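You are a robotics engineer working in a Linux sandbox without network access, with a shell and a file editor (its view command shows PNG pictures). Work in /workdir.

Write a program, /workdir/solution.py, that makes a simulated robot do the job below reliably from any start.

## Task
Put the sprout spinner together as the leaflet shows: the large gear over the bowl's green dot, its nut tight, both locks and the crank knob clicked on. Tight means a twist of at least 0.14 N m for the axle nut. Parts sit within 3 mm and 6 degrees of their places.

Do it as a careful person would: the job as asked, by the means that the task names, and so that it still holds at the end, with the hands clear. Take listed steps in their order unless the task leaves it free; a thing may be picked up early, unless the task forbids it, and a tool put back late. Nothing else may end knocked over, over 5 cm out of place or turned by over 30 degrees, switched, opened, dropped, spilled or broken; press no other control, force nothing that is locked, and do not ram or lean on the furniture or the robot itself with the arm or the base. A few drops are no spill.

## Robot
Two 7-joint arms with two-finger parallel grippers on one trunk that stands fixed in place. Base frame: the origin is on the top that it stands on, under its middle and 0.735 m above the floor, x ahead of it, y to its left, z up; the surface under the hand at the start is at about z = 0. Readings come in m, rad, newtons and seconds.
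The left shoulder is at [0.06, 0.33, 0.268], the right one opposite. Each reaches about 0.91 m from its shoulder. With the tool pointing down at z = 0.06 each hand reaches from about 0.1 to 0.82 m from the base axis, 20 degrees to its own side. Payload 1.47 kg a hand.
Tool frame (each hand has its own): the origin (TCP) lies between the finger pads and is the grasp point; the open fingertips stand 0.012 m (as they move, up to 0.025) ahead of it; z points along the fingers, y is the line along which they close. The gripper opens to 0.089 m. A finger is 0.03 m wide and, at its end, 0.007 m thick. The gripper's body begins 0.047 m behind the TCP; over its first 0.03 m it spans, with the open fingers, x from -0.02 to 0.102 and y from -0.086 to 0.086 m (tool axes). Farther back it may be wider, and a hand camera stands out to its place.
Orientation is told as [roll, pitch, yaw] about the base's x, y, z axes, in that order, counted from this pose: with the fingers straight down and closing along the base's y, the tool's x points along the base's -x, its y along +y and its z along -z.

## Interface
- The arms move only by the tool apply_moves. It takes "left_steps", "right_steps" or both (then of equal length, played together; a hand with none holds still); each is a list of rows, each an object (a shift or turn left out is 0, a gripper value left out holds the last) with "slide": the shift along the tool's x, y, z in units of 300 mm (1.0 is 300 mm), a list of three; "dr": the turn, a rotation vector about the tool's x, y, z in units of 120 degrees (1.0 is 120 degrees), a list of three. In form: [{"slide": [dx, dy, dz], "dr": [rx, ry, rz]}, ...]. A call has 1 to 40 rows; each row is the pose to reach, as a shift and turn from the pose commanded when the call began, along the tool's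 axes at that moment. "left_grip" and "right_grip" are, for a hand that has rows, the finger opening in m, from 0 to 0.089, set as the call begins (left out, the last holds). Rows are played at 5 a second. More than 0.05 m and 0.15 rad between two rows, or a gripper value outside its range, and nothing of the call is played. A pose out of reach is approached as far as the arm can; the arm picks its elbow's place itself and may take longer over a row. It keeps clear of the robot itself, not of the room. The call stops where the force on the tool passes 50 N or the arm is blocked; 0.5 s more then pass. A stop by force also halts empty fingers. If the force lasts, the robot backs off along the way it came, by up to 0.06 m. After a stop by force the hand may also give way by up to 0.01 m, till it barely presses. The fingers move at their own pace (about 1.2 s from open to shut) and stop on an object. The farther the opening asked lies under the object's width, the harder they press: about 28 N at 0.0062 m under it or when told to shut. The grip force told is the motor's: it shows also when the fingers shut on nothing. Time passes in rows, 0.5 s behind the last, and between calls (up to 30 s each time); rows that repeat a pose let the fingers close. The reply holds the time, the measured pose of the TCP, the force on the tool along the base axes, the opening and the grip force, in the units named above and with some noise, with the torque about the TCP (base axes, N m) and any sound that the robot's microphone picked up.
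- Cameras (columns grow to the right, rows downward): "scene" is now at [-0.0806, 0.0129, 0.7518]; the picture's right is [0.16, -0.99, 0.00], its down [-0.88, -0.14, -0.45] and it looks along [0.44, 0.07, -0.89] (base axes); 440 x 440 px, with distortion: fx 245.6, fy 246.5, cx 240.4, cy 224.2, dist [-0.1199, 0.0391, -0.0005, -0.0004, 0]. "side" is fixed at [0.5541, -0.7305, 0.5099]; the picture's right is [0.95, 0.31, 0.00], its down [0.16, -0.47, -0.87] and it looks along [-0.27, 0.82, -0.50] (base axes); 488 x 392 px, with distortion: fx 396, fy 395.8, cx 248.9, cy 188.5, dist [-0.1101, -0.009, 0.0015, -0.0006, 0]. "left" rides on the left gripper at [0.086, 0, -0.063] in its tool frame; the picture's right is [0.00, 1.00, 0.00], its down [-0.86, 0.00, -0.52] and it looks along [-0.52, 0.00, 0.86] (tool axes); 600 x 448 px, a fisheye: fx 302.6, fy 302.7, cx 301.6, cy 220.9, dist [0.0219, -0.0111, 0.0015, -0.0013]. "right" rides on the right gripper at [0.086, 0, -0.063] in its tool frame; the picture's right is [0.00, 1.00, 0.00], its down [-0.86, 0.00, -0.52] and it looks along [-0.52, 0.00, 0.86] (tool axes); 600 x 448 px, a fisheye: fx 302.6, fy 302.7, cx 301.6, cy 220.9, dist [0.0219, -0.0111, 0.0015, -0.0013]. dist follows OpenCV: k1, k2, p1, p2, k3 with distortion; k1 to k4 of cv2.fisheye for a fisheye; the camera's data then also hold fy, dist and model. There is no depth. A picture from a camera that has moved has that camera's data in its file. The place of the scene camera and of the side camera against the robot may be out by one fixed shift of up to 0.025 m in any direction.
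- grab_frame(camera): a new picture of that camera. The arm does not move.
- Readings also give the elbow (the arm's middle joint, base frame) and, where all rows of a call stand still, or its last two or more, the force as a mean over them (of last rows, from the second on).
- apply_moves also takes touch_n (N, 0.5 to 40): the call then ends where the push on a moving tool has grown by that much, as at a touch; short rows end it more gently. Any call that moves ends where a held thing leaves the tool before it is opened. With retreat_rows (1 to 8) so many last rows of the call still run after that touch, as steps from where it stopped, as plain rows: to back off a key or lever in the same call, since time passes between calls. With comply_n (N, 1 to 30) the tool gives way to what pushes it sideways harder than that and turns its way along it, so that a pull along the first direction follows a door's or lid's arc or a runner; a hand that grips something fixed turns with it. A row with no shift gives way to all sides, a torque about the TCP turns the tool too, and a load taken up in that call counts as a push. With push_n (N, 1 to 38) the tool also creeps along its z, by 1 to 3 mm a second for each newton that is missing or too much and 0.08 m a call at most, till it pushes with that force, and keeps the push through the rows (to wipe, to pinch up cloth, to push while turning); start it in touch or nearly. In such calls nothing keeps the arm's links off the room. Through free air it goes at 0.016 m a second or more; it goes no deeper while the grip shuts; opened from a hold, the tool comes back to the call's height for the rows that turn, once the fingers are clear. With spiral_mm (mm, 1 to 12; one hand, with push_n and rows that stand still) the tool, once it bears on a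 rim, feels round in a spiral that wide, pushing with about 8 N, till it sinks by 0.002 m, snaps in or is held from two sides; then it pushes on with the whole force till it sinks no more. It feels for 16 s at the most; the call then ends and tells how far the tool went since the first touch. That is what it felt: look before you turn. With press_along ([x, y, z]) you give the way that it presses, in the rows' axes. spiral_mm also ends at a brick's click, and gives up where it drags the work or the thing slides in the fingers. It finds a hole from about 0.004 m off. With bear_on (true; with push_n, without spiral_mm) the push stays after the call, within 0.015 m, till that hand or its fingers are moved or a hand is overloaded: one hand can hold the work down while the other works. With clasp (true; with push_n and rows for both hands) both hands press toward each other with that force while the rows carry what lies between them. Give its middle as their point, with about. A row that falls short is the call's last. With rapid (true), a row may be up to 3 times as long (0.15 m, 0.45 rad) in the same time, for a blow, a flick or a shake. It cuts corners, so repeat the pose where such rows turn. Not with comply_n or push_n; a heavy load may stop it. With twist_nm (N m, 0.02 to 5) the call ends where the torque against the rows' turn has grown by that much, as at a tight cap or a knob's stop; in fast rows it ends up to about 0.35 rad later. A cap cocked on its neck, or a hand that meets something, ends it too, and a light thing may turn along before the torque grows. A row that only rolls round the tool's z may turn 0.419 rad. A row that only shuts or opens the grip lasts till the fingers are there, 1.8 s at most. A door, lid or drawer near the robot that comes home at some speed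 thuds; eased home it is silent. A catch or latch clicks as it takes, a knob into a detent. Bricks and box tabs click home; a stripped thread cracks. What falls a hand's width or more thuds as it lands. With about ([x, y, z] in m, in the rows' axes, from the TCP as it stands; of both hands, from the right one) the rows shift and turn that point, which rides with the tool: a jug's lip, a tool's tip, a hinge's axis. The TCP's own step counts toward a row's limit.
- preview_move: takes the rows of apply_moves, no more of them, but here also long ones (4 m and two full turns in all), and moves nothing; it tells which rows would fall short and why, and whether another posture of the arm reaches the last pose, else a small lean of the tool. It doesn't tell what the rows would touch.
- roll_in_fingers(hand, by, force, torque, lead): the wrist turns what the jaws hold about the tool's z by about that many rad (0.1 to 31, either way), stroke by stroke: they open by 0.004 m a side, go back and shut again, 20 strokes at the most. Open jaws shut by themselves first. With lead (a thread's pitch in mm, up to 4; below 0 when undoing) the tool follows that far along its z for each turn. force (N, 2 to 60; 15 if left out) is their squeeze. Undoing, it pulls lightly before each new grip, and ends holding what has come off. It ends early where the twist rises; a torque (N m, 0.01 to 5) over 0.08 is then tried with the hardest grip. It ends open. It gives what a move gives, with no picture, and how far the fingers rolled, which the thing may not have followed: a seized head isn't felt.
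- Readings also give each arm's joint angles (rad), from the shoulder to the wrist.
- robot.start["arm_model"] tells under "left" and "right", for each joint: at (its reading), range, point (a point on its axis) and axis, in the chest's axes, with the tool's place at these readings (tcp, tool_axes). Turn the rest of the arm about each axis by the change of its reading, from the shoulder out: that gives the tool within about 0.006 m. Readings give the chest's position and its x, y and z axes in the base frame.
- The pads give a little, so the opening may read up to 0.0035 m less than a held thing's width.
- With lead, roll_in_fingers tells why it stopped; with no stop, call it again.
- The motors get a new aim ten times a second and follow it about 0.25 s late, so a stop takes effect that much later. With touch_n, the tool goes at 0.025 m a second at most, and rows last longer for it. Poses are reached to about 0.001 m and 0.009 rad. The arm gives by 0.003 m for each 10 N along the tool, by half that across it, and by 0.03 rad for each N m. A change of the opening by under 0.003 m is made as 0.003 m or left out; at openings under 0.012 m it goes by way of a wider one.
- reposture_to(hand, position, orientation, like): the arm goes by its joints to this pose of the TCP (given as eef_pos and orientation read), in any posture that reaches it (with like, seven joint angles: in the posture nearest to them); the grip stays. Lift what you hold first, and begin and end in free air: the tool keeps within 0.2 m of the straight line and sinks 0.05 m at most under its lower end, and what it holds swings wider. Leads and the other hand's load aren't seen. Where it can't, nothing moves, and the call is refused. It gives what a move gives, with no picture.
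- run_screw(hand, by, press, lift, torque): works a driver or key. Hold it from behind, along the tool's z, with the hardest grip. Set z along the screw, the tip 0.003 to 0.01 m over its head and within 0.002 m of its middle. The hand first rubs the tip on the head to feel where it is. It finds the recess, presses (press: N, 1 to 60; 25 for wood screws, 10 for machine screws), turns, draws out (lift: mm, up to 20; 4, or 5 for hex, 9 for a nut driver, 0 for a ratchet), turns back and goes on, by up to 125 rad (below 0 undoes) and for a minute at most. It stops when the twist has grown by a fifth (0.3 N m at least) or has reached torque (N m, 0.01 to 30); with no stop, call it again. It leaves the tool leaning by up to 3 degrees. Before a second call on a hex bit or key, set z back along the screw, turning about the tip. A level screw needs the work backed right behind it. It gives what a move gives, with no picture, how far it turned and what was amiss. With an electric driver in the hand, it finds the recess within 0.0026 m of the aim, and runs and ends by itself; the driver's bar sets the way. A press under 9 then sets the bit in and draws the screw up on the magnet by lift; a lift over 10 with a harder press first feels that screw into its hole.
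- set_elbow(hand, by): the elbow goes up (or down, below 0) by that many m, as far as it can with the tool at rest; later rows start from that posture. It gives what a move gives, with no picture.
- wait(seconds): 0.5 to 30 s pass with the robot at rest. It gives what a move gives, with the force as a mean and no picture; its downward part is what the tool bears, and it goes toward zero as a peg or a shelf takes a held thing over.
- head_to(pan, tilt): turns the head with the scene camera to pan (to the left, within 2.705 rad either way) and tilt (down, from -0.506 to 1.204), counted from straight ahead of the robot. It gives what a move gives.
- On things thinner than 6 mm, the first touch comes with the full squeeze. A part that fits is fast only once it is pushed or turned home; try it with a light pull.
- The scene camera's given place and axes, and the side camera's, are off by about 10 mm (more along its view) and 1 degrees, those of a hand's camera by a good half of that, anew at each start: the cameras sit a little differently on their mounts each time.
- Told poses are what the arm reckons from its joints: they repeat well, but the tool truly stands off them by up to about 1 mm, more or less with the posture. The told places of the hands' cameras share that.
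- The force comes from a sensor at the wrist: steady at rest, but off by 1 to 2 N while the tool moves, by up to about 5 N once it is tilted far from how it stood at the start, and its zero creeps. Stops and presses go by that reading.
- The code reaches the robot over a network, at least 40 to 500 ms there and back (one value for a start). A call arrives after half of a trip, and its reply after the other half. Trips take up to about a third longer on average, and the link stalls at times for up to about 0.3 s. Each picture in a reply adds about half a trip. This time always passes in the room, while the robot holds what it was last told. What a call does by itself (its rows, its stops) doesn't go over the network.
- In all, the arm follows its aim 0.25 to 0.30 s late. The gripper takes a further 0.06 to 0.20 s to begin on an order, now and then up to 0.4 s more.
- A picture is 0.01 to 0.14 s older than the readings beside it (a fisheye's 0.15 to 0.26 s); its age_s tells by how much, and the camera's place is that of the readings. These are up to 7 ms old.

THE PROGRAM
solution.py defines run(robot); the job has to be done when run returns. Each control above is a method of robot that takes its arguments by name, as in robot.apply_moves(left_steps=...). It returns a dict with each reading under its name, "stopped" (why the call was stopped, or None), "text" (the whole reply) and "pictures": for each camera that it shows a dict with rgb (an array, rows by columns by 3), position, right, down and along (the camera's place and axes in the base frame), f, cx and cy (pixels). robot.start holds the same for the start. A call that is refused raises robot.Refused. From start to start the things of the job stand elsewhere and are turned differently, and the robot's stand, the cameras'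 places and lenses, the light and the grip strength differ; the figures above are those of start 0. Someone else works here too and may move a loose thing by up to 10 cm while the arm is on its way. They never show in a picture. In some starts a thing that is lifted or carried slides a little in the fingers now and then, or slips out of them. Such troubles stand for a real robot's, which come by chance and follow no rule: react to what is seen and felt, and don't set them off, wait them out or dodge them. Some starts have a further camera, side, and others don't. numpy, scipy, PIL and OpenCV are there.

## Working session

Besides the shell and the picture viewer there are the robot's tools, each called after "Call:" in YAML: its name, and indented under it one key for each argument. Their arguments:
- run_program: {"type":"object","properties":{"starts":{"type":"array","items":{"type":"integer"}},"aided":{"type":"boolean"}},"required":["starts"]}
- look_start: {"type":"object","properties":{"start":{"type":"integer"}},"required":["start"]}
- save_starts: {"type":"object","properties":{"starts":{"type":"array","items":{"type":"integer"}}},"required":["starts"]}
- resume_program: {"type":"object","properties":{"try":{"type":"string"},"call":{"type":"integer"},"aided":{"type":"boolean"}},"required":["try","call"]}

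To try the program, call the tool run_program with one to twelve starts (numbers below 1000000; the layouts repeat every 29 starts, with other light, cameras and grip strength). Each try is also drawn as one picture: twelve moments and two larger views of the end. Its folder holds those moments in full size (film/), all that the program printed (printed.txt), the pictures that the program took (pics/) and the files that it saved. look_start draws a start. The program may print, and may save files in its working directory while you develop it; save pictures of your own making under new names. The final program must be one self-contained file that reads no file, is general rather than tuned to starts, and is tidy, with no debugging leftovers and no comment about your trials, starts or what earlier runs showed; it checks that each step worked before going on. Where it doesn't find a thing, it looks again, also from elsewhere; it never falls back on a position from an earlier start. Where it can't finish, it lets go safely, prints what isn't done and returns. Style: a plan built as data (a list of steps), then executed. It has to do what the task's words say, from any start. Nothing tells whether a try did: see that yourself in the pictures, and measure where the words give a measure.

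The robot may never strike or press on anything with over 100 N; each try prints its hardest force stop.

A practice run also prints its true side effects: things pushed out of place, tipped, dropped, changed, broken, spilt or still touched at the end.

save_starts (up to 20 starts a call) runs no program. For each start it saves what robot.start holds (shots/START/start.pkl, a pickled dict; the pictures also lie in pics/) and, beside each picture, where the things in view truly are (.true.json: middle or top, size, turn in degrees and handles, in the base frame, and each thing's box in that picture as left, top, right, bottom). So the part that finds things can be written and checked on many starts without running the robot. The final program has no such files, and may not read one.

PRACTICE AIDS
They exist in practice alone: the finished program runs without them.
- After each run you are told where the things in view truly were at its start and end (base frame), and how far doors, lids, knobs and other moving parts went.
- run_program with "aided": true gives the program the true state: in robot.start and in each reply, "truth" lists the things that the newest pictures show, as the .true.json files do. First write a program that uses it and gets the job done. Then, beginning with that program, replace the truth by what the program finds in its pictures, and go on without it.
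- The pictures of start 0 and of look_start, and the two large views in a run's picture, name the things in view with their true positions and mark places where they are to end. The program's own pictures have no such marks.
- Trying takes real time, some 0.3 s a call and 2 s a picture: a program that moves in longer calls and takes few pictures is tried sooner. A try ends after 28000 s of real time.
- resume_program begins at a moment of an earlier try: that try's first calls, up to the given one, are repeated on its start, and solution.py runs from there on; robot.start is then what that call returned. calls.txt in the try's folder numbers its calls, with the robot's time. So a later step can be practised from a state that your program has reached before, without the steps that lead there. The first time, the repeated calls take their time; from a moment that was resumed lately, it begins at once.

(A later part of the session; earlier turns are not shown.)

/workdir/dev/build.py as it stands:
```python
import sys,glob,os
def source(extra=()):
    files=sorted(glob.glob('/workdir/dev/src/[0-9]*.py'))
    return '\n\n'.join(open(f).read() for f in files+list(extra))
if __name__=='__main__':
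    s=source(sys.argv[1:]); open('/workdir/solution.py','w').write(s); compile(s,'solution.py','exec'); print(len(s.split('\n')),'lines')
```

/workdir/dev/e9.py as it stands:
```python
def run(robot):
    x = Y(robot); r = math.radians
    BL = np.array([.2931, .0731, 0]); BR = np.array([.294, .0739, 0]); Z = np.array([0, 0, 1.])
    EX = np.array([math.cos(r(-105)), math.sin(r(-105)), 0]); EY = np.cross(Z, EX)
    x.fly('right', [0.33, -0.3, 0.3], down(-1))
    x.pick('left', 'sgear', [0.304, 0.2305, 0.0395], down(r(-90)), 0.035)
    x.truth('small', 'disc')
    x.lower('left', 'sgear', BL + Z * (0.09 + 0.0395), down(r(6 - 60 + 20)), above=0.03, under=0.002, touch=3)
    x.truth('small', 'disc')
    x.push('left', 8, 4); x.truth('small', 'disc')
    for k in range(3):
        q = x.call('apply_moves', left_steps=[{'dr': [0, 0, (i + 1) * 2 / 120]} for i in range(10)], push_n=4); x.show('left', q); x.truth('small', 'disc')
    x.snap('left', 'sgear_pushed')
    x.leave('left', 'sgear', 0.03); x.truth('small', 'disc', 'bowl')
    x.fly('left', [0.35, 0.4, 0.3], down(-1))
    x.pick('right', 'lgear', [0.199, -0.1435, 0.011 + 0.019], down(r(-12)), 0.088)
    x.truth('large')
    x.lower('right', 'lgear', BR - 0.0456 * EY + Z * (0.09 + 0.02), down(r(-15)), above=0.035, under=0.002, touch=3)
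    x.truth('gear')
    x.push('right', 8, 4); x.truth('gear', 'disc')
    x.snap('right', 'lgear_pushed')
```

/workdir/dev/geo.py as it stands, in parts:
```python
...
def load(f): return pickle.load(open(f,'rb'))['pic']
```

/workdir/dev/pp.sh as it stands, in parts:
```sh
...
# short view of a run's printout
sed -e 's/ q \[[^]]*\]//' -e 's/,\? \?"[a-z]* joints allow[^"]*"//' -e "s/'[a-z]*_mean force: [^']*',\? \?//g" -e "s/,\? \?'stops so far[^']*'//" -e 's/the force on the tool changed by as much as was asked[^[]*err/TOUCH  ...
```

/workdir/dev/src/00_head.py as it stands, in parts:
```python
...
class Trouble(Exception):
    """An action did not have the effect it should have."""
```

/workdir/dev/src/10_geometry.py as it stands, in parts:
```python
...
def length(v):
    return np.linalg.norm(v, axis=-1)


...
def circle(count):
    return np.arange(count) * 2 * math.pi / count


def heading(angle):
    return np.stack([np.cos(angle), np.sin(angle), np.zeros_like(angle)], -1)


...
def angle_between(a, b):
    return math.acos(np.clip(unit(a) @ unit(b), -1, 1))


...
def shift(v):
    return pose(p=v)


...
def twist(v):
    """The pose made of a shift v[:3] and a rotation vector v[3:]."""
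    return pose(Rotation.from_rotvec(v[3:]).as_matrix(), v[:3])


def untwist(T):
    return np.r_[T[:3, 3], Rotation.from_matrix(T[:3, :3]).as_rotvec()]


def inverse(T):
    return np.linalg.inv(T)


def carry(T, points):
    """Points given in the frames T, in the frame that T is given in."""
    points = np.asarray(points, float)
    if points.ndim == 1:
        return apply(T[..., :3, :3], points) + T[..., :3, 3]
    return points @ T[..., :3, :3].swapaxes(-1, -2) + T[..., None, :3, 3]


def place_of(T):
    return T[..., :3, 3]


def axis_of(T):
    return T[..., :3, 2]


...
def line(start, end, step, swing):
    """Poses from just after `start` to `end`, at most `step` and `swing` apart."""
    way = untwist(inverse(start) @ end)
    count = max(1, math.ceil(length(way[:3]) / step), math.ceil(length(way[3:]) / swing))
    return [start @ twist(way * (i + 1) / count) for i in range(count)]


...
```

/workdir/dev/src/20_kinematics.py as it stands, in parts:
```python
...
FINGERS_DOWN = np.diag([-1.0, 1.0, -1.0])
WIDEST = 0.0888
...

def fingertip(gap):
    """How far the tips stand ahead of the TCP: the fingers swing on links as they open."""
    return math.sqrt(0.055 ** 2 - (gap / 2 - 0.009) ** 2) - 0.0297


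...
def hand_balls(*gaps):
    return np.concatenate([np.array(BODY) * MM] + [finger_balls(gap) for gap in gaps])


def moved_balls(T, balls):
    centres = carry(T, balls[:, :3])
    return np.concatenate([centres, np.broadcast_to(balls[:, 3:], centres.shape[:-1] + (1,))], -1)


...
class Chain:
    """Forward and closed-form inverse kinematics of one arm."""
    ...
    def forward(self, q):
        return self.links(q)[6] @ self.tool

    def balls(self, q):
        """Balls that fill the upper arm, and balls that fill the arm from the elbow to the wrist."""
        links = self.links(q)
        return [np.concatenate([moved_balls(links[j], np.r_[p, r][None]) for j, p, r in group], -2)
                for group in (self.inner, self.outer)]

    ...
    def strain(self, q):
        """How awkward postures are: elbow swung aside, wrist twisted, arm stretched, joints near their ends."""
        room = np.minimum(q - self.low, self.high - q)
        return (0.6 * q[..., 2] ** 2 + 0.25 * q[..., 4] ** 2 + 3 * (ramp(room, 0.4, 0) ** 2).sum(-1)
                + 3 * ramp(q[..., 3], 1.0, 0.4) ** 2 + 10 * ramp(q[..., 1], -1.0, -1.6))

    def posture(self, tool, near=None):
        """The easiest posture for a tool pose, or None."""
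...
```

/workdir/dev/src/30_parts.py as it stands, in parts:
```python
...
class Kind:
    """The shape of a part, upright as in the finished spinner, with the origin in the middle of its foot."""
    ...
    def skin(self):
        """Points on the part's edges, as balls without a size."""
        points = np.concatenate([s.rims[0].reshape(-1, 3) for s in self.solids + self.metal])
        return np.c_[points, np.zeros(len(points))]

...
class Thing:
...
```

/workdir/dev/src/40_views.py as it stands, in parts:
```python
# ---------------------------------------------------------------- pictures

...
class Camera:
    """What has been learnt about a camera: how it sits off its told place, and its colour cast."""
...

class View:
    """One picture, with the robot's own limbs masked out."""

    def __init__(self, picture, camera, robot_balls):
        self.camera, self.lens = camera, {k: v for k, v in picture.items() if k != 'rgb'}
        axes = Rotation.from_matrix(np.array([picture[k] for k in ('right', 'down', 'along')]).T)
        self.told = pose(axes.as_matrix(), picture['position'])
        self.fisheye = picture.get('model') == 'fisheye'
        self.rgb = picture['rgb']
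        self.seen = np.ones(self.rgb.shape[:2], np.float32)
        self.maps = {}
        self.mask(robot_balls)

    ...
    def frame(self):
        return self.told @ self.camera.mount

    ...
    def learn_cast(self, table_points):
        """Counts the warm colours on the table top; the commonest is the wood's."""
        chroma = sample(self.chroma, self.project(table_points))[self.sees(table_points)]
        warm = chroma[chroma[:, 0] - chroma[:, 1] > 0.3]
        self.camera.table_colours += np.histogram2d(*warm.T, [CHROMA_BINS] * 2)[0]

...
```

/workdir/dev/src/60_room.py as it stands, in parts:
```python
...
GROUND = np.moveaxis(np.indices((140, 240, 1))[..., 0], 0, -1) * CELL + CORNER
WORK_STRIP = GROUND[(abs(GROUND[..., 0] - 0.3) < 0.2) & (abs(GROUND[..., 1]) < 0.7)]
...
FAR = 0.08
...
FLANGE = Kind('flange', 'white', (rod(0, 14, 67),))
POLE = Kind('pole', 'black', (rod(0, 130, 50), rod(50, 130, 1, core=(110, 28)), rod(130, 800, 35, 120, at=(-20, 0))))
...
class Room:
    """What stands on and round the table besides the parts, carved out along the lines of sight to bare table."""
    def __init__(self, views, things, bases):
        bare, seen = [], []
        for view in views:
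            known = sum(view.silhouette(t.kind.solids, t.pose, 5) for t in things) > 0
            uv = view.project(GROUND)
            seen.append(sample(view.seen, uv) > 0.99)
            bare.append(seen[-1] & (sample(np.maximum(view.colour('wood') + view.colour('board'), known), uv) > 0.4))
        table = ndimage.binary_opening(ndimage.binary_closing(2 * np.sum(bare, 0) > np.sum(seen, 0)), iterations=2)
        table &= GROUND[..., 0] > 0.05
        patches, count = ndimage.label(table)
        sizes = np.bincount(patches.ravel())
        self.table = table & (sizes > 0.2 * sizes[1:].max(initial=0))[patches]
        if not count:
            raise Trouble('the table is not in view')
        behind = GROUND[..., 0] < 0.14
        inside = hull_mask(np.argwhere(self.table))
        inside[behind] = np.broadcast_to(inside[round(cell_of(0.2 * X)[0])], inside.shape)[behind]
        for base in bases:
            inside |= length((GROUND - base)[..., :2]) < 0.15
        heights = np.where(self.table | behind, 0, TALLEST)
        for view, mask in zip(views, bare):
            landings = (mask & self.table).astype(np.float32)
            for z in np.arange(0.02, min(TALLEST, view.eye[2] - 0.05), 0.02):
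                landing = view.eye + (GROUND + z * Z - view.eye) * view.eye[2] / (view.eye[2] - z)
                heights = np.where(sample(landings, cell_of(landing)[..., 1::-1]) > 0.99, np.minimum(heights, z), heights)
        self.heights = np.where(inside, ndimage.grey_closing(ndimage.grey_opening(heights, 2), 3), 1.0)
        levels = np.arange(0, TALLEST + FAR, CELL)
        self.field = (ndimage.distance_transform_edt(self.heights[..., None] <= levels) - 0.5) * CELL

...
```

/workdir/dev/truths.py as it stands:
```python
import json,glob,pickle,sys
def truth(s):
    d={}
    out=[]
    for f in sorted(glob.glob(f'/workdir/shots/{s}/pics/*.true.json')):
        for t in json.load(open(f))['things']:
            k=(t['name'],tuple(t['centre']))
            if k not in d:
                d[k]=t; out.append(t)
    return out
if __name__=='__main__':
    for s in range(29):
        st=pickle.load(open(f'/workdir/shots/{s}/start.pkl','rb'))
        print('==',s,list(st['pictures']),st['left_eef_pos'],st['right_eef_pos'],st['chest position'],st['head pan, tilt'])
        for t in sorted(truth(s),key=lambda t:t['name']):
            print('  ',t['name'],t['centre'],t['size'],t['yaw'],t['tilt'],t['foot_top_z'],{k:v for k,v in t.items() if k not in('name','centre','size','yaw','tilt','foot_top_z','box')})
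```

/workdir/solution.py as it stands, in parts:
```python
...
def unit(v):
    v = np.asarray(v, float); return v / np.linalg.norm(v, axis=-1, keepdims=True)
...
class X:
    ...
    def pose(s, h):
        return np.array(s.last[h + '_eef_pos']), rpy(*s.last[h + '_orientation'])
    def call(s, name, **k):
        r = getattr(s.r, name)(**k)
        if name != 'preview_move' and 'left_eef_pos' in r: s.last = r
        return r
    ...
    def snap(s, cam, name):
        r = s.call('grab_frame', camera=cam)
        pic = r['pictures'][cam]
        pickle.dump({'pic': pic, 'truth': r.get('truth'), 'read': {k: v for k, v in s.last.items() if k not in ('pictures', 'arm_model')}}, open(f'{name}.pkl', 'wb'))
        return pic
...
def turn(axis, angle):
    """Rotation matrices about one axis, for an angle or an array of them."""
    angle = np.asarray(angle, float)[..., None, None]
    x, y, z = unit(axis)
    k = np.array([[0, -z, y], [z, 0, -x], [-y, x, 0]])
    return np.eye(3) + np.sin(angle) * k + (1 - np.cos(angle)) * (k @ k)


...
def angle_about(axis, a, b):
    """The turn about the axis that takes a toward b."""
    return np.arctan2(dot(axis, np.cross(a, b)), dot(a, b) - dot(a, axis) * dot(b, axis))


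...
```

```bash
cd /workdir/dev/src
sed -i 's/levels = np.arange(0, TALLEST + FAR, CELL)/levels = np.arange(0, TALLEST + 0.2, CELL)/' 60_room.py
cat > 70_motion.py <<'E'
# ---------------------------------------------------------------- moving the arms

ROW_STEP, ROW_SWING = 0.045, 0.11
TRANSIT_CLEARANCE = 0.025


def apart(a, b):
    """The least distance between two sets of balls."""
    between = length(a[..., :, None, :3] - b[..., None, :, :3]) - a[..., :, None, 3] - b[..., None, :, 3]
    return between.min((-1, -2))


class Link:
    """The robot's controls and its latest readings."""

    def __init__(self, robot):
        self.robot, self.reading = robot, robot.start

    def call(self, control, **arguments):
        try:
            reply = getattr(self.robot, control)(**arguments)
        except self.robot.Refused as refusal:
            raise Trouble(f'{control} was refused: {refusal}') from refusal
        if control not in ('grab_frame', 'preview_move'):
            self.reading = reply
        return reply


class Arm:
    """One arm with its gripper and camera. `load` is the thing it holds and `hold` that thing's pose in the tool."""

    def __init__(self, name, link):
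        start = link.reading
        self.name, self.link = name, link
        self.chain = Chain(start['arm_model'][name], start['chest position'], start['chest axes'])
        self.base = self.chain.shoulder * [1, 1, 0]
        self.camera = Camera()
        self.lens = inverse(self.tool) @ told_frame(start['pictures'][name])
        self.load = self.hold = None

    def read(self, what):
        return np.array(self.link.reading[f'{self.name}_{what}'])

    @property
    def q(self):
        return self.read('joint angles')

    @property
    def gap(self):
        return float(np.clip(self.read('finger_gap'), 0, WIDEST))

    @property
    def tool(self):
        return pose(Rotation.from_euler('xyz', self.read('orientation')).as_matrix() @ FINGERS_DOWN, self.read('eef_pos'))

    def hand(self):
        """Balls that fill the hand and what it holds, in the tool frame."""
        held = [moved_balls(self.hold, self.load.kind.skin[::3])] if self.load else []
        return np.concatenate([hand_balls(self.gap)] + held)

    def bulk(self, q):
        """A few balls that fill the whole arm."""
        return np.concatenate([*self.chain.balls(q), moved_balls(self.chain.forward(q), HAND_BULK)], -2)

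    def rows(self, poses):
        ways = [untwist(inverse(self.tool) @ T) for T in poses]
        return {f'{self.name}_steps': [{'slide': (way[:3] / 0.3).tolist(), 'dr': (way[3:] / (120 * DEG)).tolist()}
                                       for way in ways]}

    def play(self, poses, grip=None, **options):
        """Takes the tool through the poses, in as few calls as will do, and returns the last reply."""
        if grip is not None:
            options[f'{self.name}_grip'] = float(grip)
        while True:
            swings = [length(untwist(inverse(self.tool) @ T)[3:]) for T in poses[:40]]
            count = next((i for i, swing in enumerate(swings) if i and swing > 2.3), len(swings))
            reply = self.link.call('apply_moves', **self.rows(poses[:count]), **options)
            poses = poses[count:]
            if reply['stopped'] or not poses:
                return reply

    def go(self, target, step=ROW_STEP, swing=ROW_SWING, rest=1, **options):
        return self.play(line(self.tool, target, step, swing) + [target] * rest, **options)

    def can_play(self, poses):
        picked = [poses[i] for i in np.unique(np.linspace(0, len(poses) - 1, 40).round().astype(int))]
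        return 'every row is in reach' in self.link.call('preview_move', **self.rows(picked))['text']

    def miss(self, target):
        """How far the tool stands off a pose, a turn counting by what it does 0.05 m away."""
        way = untwist(inverse(self.tool) @ target)
        return length(way[:3]) + 0.05 * length(way[3:])

    def set_fingers(self, gap):
        return self.play([self.tool], grip=gap)

    def facing(self, target, distance, azimuth, pitch):
        """The tool pose that puts the target in the middle of the hand camera's picture."""
        R = turn(Z, azimuth) @ turn(Y, pitch) @ FINGERS_DOWN
        return pose(R, target - R @ carry(self.lens, distance * Z))

    def raised(self, q, height):
        tool = self.chain.forward(q)
        return q if tool[2, 3] >= height else self.chain.posture(shift(Z * (height - tool[2, 3])) @ tool, near=q)

    def resting(self, azimuth, radius, height, like):
        """A posture with the fingers down and the last joint as in `like`."""
        q = self.chain.posture(pose(turn(Z, azimuth + math.pi) @ FINGERS_DOWN,
                                    self.base + radius * heading(azimuth) + height * Z))
        return np.r_[q[:6], like[6]]

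    def routes(self, goal):
        """Ways through joint space to a posture, the plainest first."""
        middle = (self.q + goal) / 2
        azimuth = angle_about(Z, X, sum(unit(place_of(self.chain.forward(q)) - self.base) for q in (self.q, goal)))
        for via in ([], [(0.4, 0.33)], [(0.3, 0.42)]):
            for height in (0, 0.18, 0.25, 0.33):
                stops = [self.q, self.raised(self.q, height), *[self.resting(azimuth, *v, middle) for v in via],
                         self.raised(goal, height), goal]
                if all(q is not None for q in stops):
                    yield np.concatenate([np.linspace(a, b, math.ceil(abs(b - a).max() / 0.04), endpoint=False)
                                          for a, b in zip(stops, stops[1:])] + [[goal]])

    def row_poses(self, path, target):
        """Tool poses along a joint path, as far apart as rows may be, ending exactly on the target."""
        poses = [self.tool, *self.chain.forward(path[1:-1]), target]
        ways = np.array([untwist(inverse(a) @ b) for a, b in zip(poses, poses[1:])])
        rows = np.r_[0, np.cumsum(np.maximum(length(ways[:, :3]) / ROW_STEP, length(ways[:, 3:]) / ROW_SWING) + 1e-6)]
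        at = np.interp(np.linspace(0, rows[-1], math.ceil(rows[-1]) + 1)[1:-1], rows, np.arange(len(rows)))
        return [poses[int(a)] @ twist(ways[int(a)] * (a % 1)) for a in at] + [target]


class Workspace:
    """Both arms and all that they must keep clear of."""

    def __init__(self, robot):
        self.link = Link(robot)
        self.arms = [Arm(name, self.link) for name in ('left', 'right')]
        self.fixtures = [Thing(POLE, pose())] + [Thing(FLANGE, shift(arm.base)) for arm in self.arms]
        self.columns = np.concatenate([arm.chain.column for arm in self.arms])
        self.boards, self.parts, self.room = [], [], None

    def other(self, arm):
        return self.arms[arm is self.arms[0]]

    def robot_balls(self):
        return np.concatenate([self.columns] + [group for arm in self.arms for group in (
            *arm.chain.balls(arm.q), moved_balls(arm.tool, hand_balls(arm.gap)))])

    def clearance(self, balls, ignore=()):
        """How far sets of balls stay from the table and all that stands on it, up to FAR."""
        points, radii = balls[..., :3], balls[..., 3]
        distance = np.minimum(points[..., 2], self.room.distance(points))
        for thing in self.fixtures + self.boards + self.parts:
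            near = length(points - thing.middle) < thing.kind.extent + radii + FAR
            if near.any() and thing not in ignore:
                local = carry(inverse(thing.pose), points[near])
                distance[near] = np.minimum(distance[near], thing.kind.distance(local))
        return np.minimum((distance - radii).min(-1), FAR)

    def arm_clearance(self, arm, q):
        """How far an arm stays from the room, from both columns and from itself."""
        inner, outer = arm.chain.balls(q)
        hand = moved_balls(arm.chain.forward(q), hand_balls(arm.gap)[::2])
        other = self.other(arm).chain
        shoulder = np.r_[other.column, [[*other.shoulder, 0.08]]]
        return np.min([self.clearance(outer, [arm.load]), apart(outer, shoulder), apart(hand, shoulder),
                       apart(hand, arm.chain.column), apart(hand, inner)], 0)

    def posture_clearance(self, arm, q):
        hand = moved_balls(arm.chain.forward(q), arm.hand())
        return np.minimum(self.clearance(hand, [arm.load]), self.arm_clearance(arm, q))

    def is_clear(self, arm, path, avoid=None):
        """Whether a joint path keeps its distance, which may only shrink toward a tight start or end."""
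        clearance = self.posture_clearance(arm, path)
        if avoid is not None:
            clearance = np.minimum(clearance, apart(arm.bulk(path), avoid))
        tcp = place_of(arm.chain.forward(path))
        eased = [clearance[end] - 3 * MM + 0.15 * length(tcp - tcp[end]) for end in (0, -1)]
        return np.all(clearance >= np.minimum(np.minimum(*eased), TRANSIT_CLEARANCE))

    def make_way(self, idle, swept):
        """Parks the idle arm where the working one, sweeping through these balls, will not come."""
        if apart(idle.bulk(idle.q), swept) > 0.04:
            return True
        working, side = self.other(idle), np.sign(idle.base[1])
        spots = [idle.resting(side * azimuth * DEG, radius, height, idle.q)
                 for azimuth in range(-30, 100, 15) for radius, height in ((0.3, 0.36), (0.42, 0.36), (0.3, 0.55))]
        spots = [(min(apart(idle.bulk(q), swept), 0.2) - 0.04 * abs(q - idle.q).max(), q) for q in spots
                 if self.posture_clearance(idle, q) > TRANSIT_CLEARANCE and apart(idle.bulk(q), swept) > 0.03]
        for _, q in sorted(spots, key=lambda spot: -spot[0])[:6]:
            for path in idle.routes(q):
                if self.is_clear(idle, path, working.bulk(working.q)) and self.follow(idle, path, idle.chain.forward(q)):
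                    return True
        return False

    def follow(self, arm, path, target, then=(), grip=None):
        poses = arm.row_poses(path, target)
        if not arm.can_play(poses + list(then)):
            return False
        reply = arm.play(poses + [target] * 2, grip=grip)
        if reply['stopped'] or arm.miss(target) > 8 * MM:
            raise Trouble(f'the {arm.name} arm was stopped on its way: {reply["stopped"]}')
        return True

    def travel(self, arm, target, goal, then=(), grip=None):
        """Takes an arm to a tool pose, in a posture like `goal` from which the poses `then` can be reached."""
        onward = [q for q in (arm.chain.posture(T, near=goal) for T in then) if q is not None]
        for path in arm.routes(goal):
            swept = arm.bulk(np.array([*path[::3], goal, *onward])).reshape(-1, 4)
            if (self.is_clear(arm, path) and self.make_way(self.other(arm), swept)
                    and self.follow(arm, path, target, then, grip)):
                return
        raise Trouble(f'the {arm.name} arm has no free way')

    def easiest(self, arm, targets, clearance=TRANSIT_CLEARANCE):
        """The tool poses that the arm can take, as (effort, pose, posture), the least effort first."""
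        found = []
        for target in targets:
            q = arm.chain.posture(target, near=arm.q)
            if q is not None and self.posture_clearance(arm, q) > clearance:
                found.append((arm.chain.strain(q) + 0.25 * abs(q - arm.q).max(), target, q))
        return sorted(found, key=lambda option: option[0])

    def reach_any(self, arm, options):
        for _, target, q in options[:4]:
            try:
                self.travel(arm, target, q)
                return True
            except Trouble as trouble:
                print(trouble)
        return False

    def snap(self, arm):
        picture = self.link.call('grab_frame', camera=arm.name)['pictures'][arm.name]
        return View(picture, arm.camera, self.robot_balls())
E
python3 - <<'E'
s=open('20_kinematics.py').read()
s=s.replace("\n\n\ndef fingertip(gap):","\nHAND_BULK = np.array([(0, 0, -20, 65), (30, 0, -85, 90), (0, 0, -170, 60), (0, 0, -240, 60)]) * MM\n\n\ndef fingertip(gap):")
open('20_kinematics.py','w').write(s)
s=open('40_views.py').read()
s=s.replace('''        axes = Rotation.from_matrix(np.array([picture[k] for k in ('right', 'down', 'along')]).T)
        self.told = pose(axes.as_matrix(), picture['position'])
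''','''        self.told = told_frame(picture)
''')
s=s.replace('''class View:''','''def told_frame(picture):
    axes = Rotation.from_matrix(np.array([picture[k] for k in ('right', 'down', 'along')]).T)
    return pose(axes.as_matrix(), picture['position'])


class View:''')
open('40_views.py','w').write(s)
E
cd ..; cat > rec.py <<'E'
import pickle as _pickle, time as _time, os as _os


class Recorder:
    """Practice only: logs every call and keeps every picture with the readings beside it."""
    def __init__(self, robot):
        self.robot, self.Refused, self.start, self.n = robot, robot.Refused, robot.start, 0
        self.last, self.tag, self.shots, self.t0 = robot.start, '', 0, _time.time()
    def __getattr__(self, name):
        def call(**k):
            r = getattr(self.robot, name)(**k); self.n += 1
            short = {a: (len(v) if a.endswith('steps') else np.round(v, 4).tolist() if not isinstance(v, (str, bool)) else v) for a, v in k.items()}
            if name == 'grab_frame':
                self.shots += 1
                _pickle.dump({'pic': r['pictures'][k['camera']], 'cam': k['camera'], 'truth': r.get('truth'), 'tag': self.tag,
                              'read': {a: v for a, v in self.last.items() if a not in ('pictures', 'arm_model')}}, open(f'v{self.n:04d}.pkl', 'wb'))
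                print(f'  #{self.n} snap {k["camera"]} {self.tag}')
            elif name == 'preview_move':
                if 'every row' not in r['text']: print(f'  #{self.n} preview', short, r['text'][:400].replace('\n', ' | '))
            else:
                self.last = r; h = k.get('hand') or ('left' if 'left_steps' in k else 'right')
                known = ('time', 'chest', 'head pan', 'left_', 'right_', 'stops so far')
                extra = [l for l in r['text'].split('\n') if not l.startswith(known)]
                f = lambda a, s=1, d=1: np.round(np.array(r[h + '_' + a]) * s, d).tolist()
                print(f'  #{self.n} t={r["time"]:.0f} w={_time.time() - self.t0:.0f} {name[:6]} {short} p{f("eef_pos", 1000)} F{f("contact_force")} M{f("moment", 1, 2)} gap {f("finger_gap", 1000)} q{f("joint angles", 1, 2)}', *extra)
            return r
        return call
E
cat > c1.py <<'E'
def run(robot):
    robot = Recorder(robot); st = robot.start
    _pickle.dump(st, open('start.pkl', 'wb'))
    w = Workspace(robot); cams = {a.name: a.camera for a in w.arms}
    views = [View(p, cams.get(n) or Camera(), w.robot_balls()) for n, p in st['pictures'].items()]
    for v in views: v.learn_cast(WORK_STRIP)
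    w.room = Room(views, [], [a.base for a in w.arms])
    ys = GROUND[w.room.table][:, 1]; mid = (ys.min() + ys.max()) / 2; print('table', ys.min(), ys.max())
    truth = {}
    def note(t):
        for x in t or []:
            if 'size' in x and not any(length(np.array(x['centre']) - c['centre']) < .03 for c in truth.get(x['name'], [])): truth.setdefault(x['name'], []).append(x)
    note(st.get('truth'))
    def snap(arm, tag):
        robot.tag = tag; r = w.link.call('grab_frame', camera=arm.name); note(r.get('truth'))
        return View(r['pictures'][arm.name], arm.camera, w.robot_balls())
    def visit(arm, opts, tag):
        if w.reach_any(arm, opts):
            best = min(opts[:4], key=lambda o: arm.miss(o[1]))
            print('    planned q', best[2].round(2), 'miss', round(arm.miss(best[1]) * 1000, 2))
            return snap(arm, tag)
        print('NO VIEW', tag, len(opts))
    sv = []
    for dy in (0.42, 0.2, 0.0, -0.2, -0.42):
        target = np.array([0.33, mid + dy, 0])
        for arm in sorted(w.arms, key=lambda a: abs(length(target - a.base) - 0.35) + .1 * (np.sign(a.base[1]) != np.sign(dy))):
            opts = w.easiest(arm, [arm.facing(target, 0.44, az * DEG, p) for az in (-40, -20, 0, 20, 40, 140, 160, 180, 200, 220) for p in (.4, .54)])
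            v = visit(arm, opts, 'survey')
            if v: sv.append(v); break
    for v in sv: v.learn_cast(WORK_STRIP)
    rough = Kind('x', 'white', (rod(0, 105, 105),))
    for n, l in truth.items():
        if 'board' in n or 'leaflet' in n: continue
        for x in l:
            c = x['centre']; w.parts.append(Thing(Kind(n, 'white', (rod(0, x['foot_top_z'][1] * 1000, x['size'][0] * 500),)), shift([c[0], c[1], 0])))
    w.room = Room(sv + views[1:3], w.parts, [a.base for a in w.arms])
    bowl = np.array(truth['spinner bowl'][0]['centre']) * [1, 1, 0] + .085 * Z
    for arm in w.arms:
        out = bowl - arm.base; r = length(out[:2]); az = math.atan2(out[1], out[0])
        p = arm.base + unit(out * [1, 1, 0]) * np.clip(r, .3, .6) + .215 * Z
        turns = [-2.3, -.77, .77, 2.3]
        tools = [pose(turn(Z, az + math.pi + a) @ FINGERS_DOWN, p) for a in turns]
        if abs(arm.chain.posture(tools[0])[6] - arm.q[6]) > abs(arm.chain.posture(tools[-1])[6] - arm.q[6]): tools = tools[::-1]
        for T in tools: visit(arm, w.easiest(arm, [T]), 'calib')
        visit(arm, w.easiest(arm, [arm.facing(bowl, .17, a, .54) for a in circle(12)]), 'calib')
        for thing in sorted([t for t in w.parts if 'bowl' not in t.kind.name and (t.pose[1, 3] > bowl[1]) == (arm.name == 'left')], key=lambda t: t.pose[1, 3]):
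            c = thing.middle; d = .15 + .6 * thing.kind.radius; tag = f'{thing.kind.name} {c[0]:.3f} {c[1]:.3f}'
            seen = []
            for k in range(3):
                T = [arm.facing(c, d, a, p) for a in circle(12) for p in ((0, .27, .54, .8) if k < 2 else (0, .2))]
                T = [t for t in T if all(angle_between(axis_of(t @ arm.lens), s) > 28 * DEG for s in seen)]
                v = visit(arm, w.easiest(arm, T), tag)
                if v: seen.append(axis_of(v.frame))
    _pickle.dump(truth, open('truth.pkl', 'wb'))
E
cat > mock.py <<'E'
"""Kinematic stand-in for the robot: plays rows with a nominal-posture IK, returns the start pictures."""
import numpy as np, pickle
class Refused(Exception): pass
class Mock:
    Refused=Refused
    def __init__(s,G,st):
        s.G=G; s.start=st; s.r={k:v for k,v in st.items() if k not in('pictures','arm_model')}; s.t=0
        s.c={h:G['Chain'](st['arm_model'][h],st['chest position'],st['chest axes']) for h in('left','right')}
        s.lens={h:np.linalg.inv(s.tool(h))@G['told_frame'](st['pictures'][h]) for h in s.c}
    def tool(s,h):
        G=s.G; return G['pose'](G['Rotation'].from_euler('xyz',s.r[h+'_orientation']).as_matrix()@G['FINGERS_DOWN'],s.r[h+'_eef_pos'])
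    def preview_move(s,**k): return {'text':'every row is in reach'}
    def apply_moves(s,**k):
        G=s.G; s.r=dict(s.r)
        for h in s.c:
            if h+'_steps' not in k: continue
            T0=s.tool(h); q=np.array(s.r[h+'_joint angles']); last=np.zeros(6); rows=k[h+'_steps']; assert 1<=len(rows)<=40
            for row in rows:
                v=np.r_[np.array(row['slide'])*.3,np.array(row['dr'])*np.radians(120)]
                if np.linalg.norm((v-last)[:3])>.05 or np.linalg.norm((v-last)[3:])>.15: raise Refused(f'row too long {v-last}')
                last=v; T=T0@G['twist'](v); q2=s.c[h].posture(T,near=q); q=q if q2 is None else q2
            s.r[h+'_joint angles']=q.tolist(); s.r[h+'_eef_pos']=T[:3,3].tolist(); s.r[h+'_orientation']=G['Rotation'].from_matrix(T[:3,:3]@G['FINGERS_DOWN']).as_euler('xyz').tolist()
            if h+'_grip' in k: s.r[h+'_finger_gap']=k[h+'_grip']
            s.r['time']+=len(rows)*.2+.7
        s.r['text']=''; return s.r
    def grab_frame(s,camera):
        p=dict(s.start['pictures'][camera]); return {'pictures':{camera:p},'truth':s.start.get('truth')}
E
cat > t12.py <<'E'
import sys,os,pickle; sys.path.insert(0,'/workdir/dev')
from mock import Mock
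from truths import truth
G={}; exec(compile(open('/workdir/solution.py').read(),'solution.py','exec'),G)
os.makedirs('/tmp/mk',exist_ok=True); os.chdir('/tmp/mk')
for s in map(int,sys.argv[1:]):
    st=pickle.load(open(f'/workdir/shots/{s}/start.pkl','rb')); st['truth']=truth(s); print('=====',s)
    G['run'](Mock(G,st))
E
cd ..; python3 dev/build.py dev/rec.py dev/c1.py; time python3 dev/t12.py 0 3 12 17 > /tmp/o.txt; grep -a 'NO VIEW\|no free\|=====\|stopped' /tmp/o.txt; head -40 /tmp/o.txt | cut -c1-200; grep -a -B3 '=====' /tmp/o.txt | cut -c1-100
```

```text
1040 lines
===== 0
NO VIEW calib 0
NO VIEW calib 0
NO VIEW calib 0
NO VIEW calib 0
NO VIEW calib 0
NO VIEW small gear 0.304 0.230 0
NO VIEW small gear 0.304 0.230 0
NO VIEW small gear 0.304 0.230 0
NO VIEW spinner basket 0.290 0.355 0
NO VIEW spinner basket 0.290 0.355 0
NO VIEW lid lock 0.165 0.459 0
NO VIEW lid lock 0.165 0.459 0
NO VIEW lid lock 0.165 0.459 0
the left arm has no free way
the left arm has no free way
the left arm has no free way
the left arm has no free way
the left arm has no free way
NO VIEW drive disc 0.438 0.525 7
the left arm has no free way
the left arm has no free way
the left arm has no free way
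the left arm has no free way
NO VIEW drive disc 0.438 0.525 4
NO VIEW calib 0
NO VIEW calib 0
NO VIEW calib 0
NO VIEW calib 0
NO VIEW calib 0
NO VIEW axle nut 0.326 -0.377 0
NO VIEW axle nut 0.326 -0.377 0
NO VIEW axle nut 0.326 -0.377 0
NO VIEW lid lock 0.212 -0.284 0
NO VIEW lid lock 0.212 -0.284 0
NO VIEW lid lock 0.212 -0.284 0
NO VIEW black crank knob 0.208 -0.236 0
NO VIEW black crank knob 0.208 -0.236 0
NO VIEW black crank knob 0.208 -0.236 0
NO VIEW spinner lid 0.385 -0.193 0
NO VIEW spinner lid 0.385 -0.193 0
NO VIEW spinner lid 0.385 -0.193 0
NO VIEW large gear 0.198 -0.144 0
NO VIEW large gear 0.198 -0.144 0
NO VIEW large gear 0.198 -0.144 0
===== 3
NO VIEW calib 0
NO VIEW calib 0
NO VIEW calib 0
NO VIEW calib 0
NO VIEW calib 0
NO VIEW spinner basket 0.197 0.078 0
NO VIEW spinner basket 0.197 0.078 0
NO VIEW spinner basket 0.197 0.078 0
NO VIEW lid lock 0.485 0.130 0
NO VIEW lid lock 0.485 0.130 0
NO VIEW lid lock 0.485 0.130 0
NO VIEW small gear 0.149 0.209 0
NO VIEW small gear 0.149 0.209 0
NO VIEW small gear 0.149 0.209 0
NO VIEW drive disc 0.378 0.291 0
NO VIEW drive disc 0.378 0.291 0
NO VIEW drive disc 0.378 0.291 0
NO VIEW calib 0
NO VIEW calib 0
NO VIEW calib 0
NO VIEW calib 0
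NO VIEW calib 0
NO VIEW lid lock 0.275 -0.712 0
NO VIEW lid lock 0.275 -0.712 0
NO VIEW lid lock 0.275 -0.712 0
NO VIEW spinner lid 0.427 -0.571 0
NO VIEW spinner lid 0.427 -0.571 0
NO VIEW spinner lid 0.427 -0.571 0
NO VIEW black crank knob 0.190 -0.556 0
NO VIEW black crank knob 0.190 -0.556 0
NO VIEW black crank knob 0.190 -0.556 0
NO VIEW large gear 0.205 -0.404 0
NO VIEW large gear 0.205 -0.404 0
NO VIEW large gear 0.205 -0.404 0
NO VIEW axle nut 0.190 -0.296 0
NO VIEW axle nut 0.190 -0.296 0
NO VIEW axle nut 0.190 -0.296 0
===== 12
the left arm has no free way
the left arm has no free way
NO VIEW spinner basket 0.186 0.525 0
NO VIEW lid lock 0.321 0.552 0
NO VIEW small gear 0.181 0.665 0
NO VIEW calib 0
NO VIEW calib 0
NO VIEW calib 0
NO VIEW calib 0
NO VIEW calib 0
NO VIEW lid lock 0.227 -0.165 0
NO VIEW lid lock 0.227 -0.165 0
NO VIEW lid lock 0.227 -0.165 0
NO VIEW black crank knob 0.355 -0.138 0
NO VIEW black crank knob 0.355 -0.138 0
NO VIEW black crank knob 0.355 -0.138 0
NO VIEW spinner lid 0.400 0.000 0
NO VIEW spinner lid 0.400 0.000 0
NO VIEW spinner lid 0.400 0.000 0
NO VIEW axle nut 0.159 0.090 0
NO VIEW axle nut 0.159 0.090 0
NO VIEW axle nut 0.159 0.090 0
NO VIEW large gear 0.448 0.154 0
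NO VIEW large gear 0.448 0.154 0
NO VIEW large gear 0.448 0.154 0
===== 17
the left arm has no free way
NO VIEW calib 0
NO VIEW calib 0
NO VIEW calib 0
NO VIEW calib 0
NO VIEW calib 0
NO VIEW small gear 0.467 -0.084 0
NO VIEW small gear 0.467 -0.084 0
NO VIEW small gear 0.467 -0.084 0
NO VIEW lid lock 0.210 -0.081 0
NO VIEW lid lock 0.210 -0.081 0
NO VIEW lid lock 0.210 -0.081 0
NO VIEW spinner basket 0.234 0.085 0
NO VIEW spinner basket 0.234 0.085 0
NO VIEW spinner basket 0.234 0.085 0
NO VIEW drive disc 0.330 0.293 0
NO VIEW drive disc 0.330 0.293 0
NO VIEW drive disc 0.330 0.293 0
the right arm has no free way
===== 0
table -0.61 0.8400000000000001
  #2 t=2 w=0 apply_ {'left_steps': 6} p[321.2, 535.6, 341.8] F[0.0, 0.0, 0.0] M[0.0, 0.0, 0.0] gap 88.8 q[-0.61, -0.21, 0.09, 1.92, -0.18, 1.78, 2.6] 
    planned q [-0.61 -0.21  0.09  1.92 -0.18  1.78  2.6 ] miss 0.0
  #3 snap left survey
  #5 t=4 w=1 apply_ {'left_steps': 9} p[323.6, 321.1, 341.8] F[0.0, 0.0, 0.0] M[0.0, 0.0, 0.0] gap 88.8 q[0.09, -0.44, 0.1, 2.12, -0.16, 1.81, 2.6] 
    planned q [-0.1  -0.45  0.24  2.12 -0.12  1.79  2.54] miss 0.0
  #6 snap left survey
  #8 t=7 w=1 apply_ {'right_steps': 11} p[480.2, -329.9, 360.0] F[0.0, 0.0, 0.0] M[0.0, 0.0, 0.0] gap 88.8 q[0.05, -0.19, -0.05, 1.87, -0.01, 1.47, -2.35] 
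  #10 t=12 w=1 apply_ {'left_steps': 18} p[300.5, 89.5, 339.7] F[0.0, 0.0, 0.0] M[0.0, 0.0, 0.0] gap 88.8 q[0.89, -0.44, 0.2, 2.21, -0.44, 1.49, 1.83] 
    planned q [ 0.75 -0.46  0.31  2.21 -0.4   1.46  1.79] miss 0.0
  #11 snap left survey
  #13 t=15 w=1 apply_ {'left_steps': 14} p[359.8, 330.0, 360.0] F[0.0, 0.0, 0.0] M[0.0, 0.0, 0.0] gap 88.8 q[0.07, -0.6, -0.05, 2.2, -0.03, 1.54, 1.83] 
  #15 t=18 w=1 apply_ {'right_steps': 9} p[321.3, -82.4, 343.7] F[0.0, 0.0, 0.0] M[0.0, 0.0, 0.0] gap 88.8 q[0.39, -0.22, 0.13, 1.94, 0.33, 1.68, -2.28] 
    planned q [ 0.39 -0.22  0.13  1.94  0.33  1.68 -2.28] miss 0.0
  #16 snap right survey
  #18 t=20 w=1 apply_ {'right_steps': 7} p[322.7, -299.6, 343.7] F[0.0, 0.0, 0.0] M[0.0, 0.0, 0.0] gap 88.8 q[-0.12, -0.46, 0.01, 2.13, 0.23, 1.8, -2.54] 
    planned q [ 0.06 -0.46 -0.13  2.14  0.19  1.78 -2.48] miss 0.0
  #19 snap right survey
NO VIEW calib 0
NO VIEW calib 0
NO VIEW calib 0
NO VIEW calib 0
NO VIEW calib 0
NO VIEW small gear 0.304 0.230 0
NO VIEW small gear 0.304 0.230 0
NO VIEW small gear 0.304 0.230 0
  #21 t=22 w=2 apply_ {'left_steps': 10} p[302.9, 348.4, 132.3] F[0.0, 0.0, 0.0] M[0.0, 0.0, 0.0] gap 88.8 q[-0.12, -0.47, 0.15, 2.74, -0.07, 1.09, 2.67] 
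    planned q [-0.12 -0.47  0.15  2.74 -0.07  1.09  2.67] miss 0.0
  #22 snap left spinner basket 0.290 0.355
NO VIEW spinner basket 0.290 0.355 0
NO VIEW spinner basket 0.290 0.355 0
NO VIEW lid lock 0.165 0.459 0
NO VIEW lid lock 0.165 0.459 0
NO VIEW lid lock 0.165 0.459 0
the left arm has no free way
  #24 t=27 w=3 apply_ {'left_steps': 18} p[407.8, 471.2, 104.6] F[0.0, 0.0, 0.0] M[0.0, 0.0, 0.0] gap 88.8 q[-0.3, -0.21, 0.1, 2.8, -1.64, 0.55, 2.33] 
    planned q [-0.3  -0.21  0.1   2.8  -1.64  0.55  2.33] miss 0.0
  #25 snap left drive disc 0.438 0.525
the left arm has no free way
===== 0
--
NO VIEW large gear 0.198 -0.144 0
NO VIEW large gear 0.198 -0.144 0
NO VIEW large gear 0.198 -0.144 0
===== 3
--
NO VIEW axle nut 0.190 -0.296 0
NO VIEW axle nut 0.190 -0.296 0
NO VIEW axle nut 0.190 -0.296 0
===== 12
--
NO VIEW large gear 0.448 0.154 0
NO VIEW large gear 0.448 0.154 0
NO VIEW large gear 0.448 0.154 0
===== 17
real	0m32.524s
user	0m31.784s
sys	0m0.515s
```

```bash
cd /workdir; python3 - <<'E'
s=open('dev/c1.py').read()
s=s.replace("    w.room = Room(sv + views[1:3], w.parts, [a.base for a in w.arms])\n","""    leaf = truth['sprout spinner leaflet'][0]['centre']
    H = np.where(abs(GROUND[..., 1] - leaf[1]) < .23, np.clip((GROUND[..., 0] - leaf[0] + .125) * 1.4, 0, .28), 0)
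    H = np.where(w.room.heights > .9, 1, H)
    w.room.field = (ndimage.distance_transform_edt(H[..., None] <= np.arange(0, TALLEST + 0.2, CELL)) - 0.5) * CELL
""")
open('dev/c1.py','w').write(s)
E
python3 dev/build.py dev/rec.py dev/c1.py; time python3 dev/t12.py 0 3 12 17 > /tmp/o.txt; grep -a 'NO VIEW\|no free\|=====\|stopped' /tmp/o.txt;  grep -a -B3 '=====' /tmp/o.txt | cut -c1-100
```

```text
1043 lines
===== 0
NO VIEW calib 0
NO VIEW calib 0
NO VIEW calib 0
NO VIEW calib 0
===== 3
NO VIEW spinner basket 0.197 0.078 0
the left arm has no free way
the left arm has no free way
NO VIEW drive disc 0.378 0.291 0
NO VIEW axle nut 0.190 -0.296 0
NO VIEW axle nut 0.190 -0.296 0
NO VIEW axle nut 0.190 -0.296 0
===== 12
the left arm has no free way
the left arm has no free way
NO VIEW calib 0
NO VIEW calib 0
NO VIEW calib 0
the right arm has no free way
the right arm has no free way
===== 17
the left arm has no free way
the left arm has no free way
the left arm has no free way
the left arm has no free way
the left arm has no free way
NO VIEW drive disc 0.330 0.293 2
the left arm has no free way
the left arm has no free way
NO VIEW drive disc 0.330 0.293 2
NO VIEW drive disc 0.330 0.293 0
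the right arm has no free way
the right arm has no free way
the right arm has no free way
the right arm has no free way
NO VIEW lid lock 0.181 -0.396 0
the right arm has no free way
the right arm has no free way
===== 0
--
  #119 t=120 w=7 apply_ {'right_steps': 9} p[195.7, -141.3, 99.4] F[0.0, 0.0, 0.0] M[0.0, 0.0, 0.0] 
    planned q [ 0.55 -0.74  0.49  3.    0.43  0.86 -1.46] miss 0.0
  #120 snap right large gear 0.198 -0.144
===== 3
--
NO VIEW axle nut 0.190 -0.296 0
NO VIEW axle nut 0.190 -0.296 0
NO VIEW axle nut 0.190 -0.296 0
===== 12
--
  #120 t=112 w=10 apply_ {'right_steps': 3} p[446.2, 157.4, 95.0] F[0.0, 0.0, 0.0] M[0.0, 0.0, 0.0] 
    planned q [ 0.89  0.65  0.01  1.52 -0.01  0.98 -1.19] miss 0.0
  #121 snap right large gear 0.448 0.154
===== 17
real	0m52.638s
user	0m52.012s
sys	0m0.518s
```

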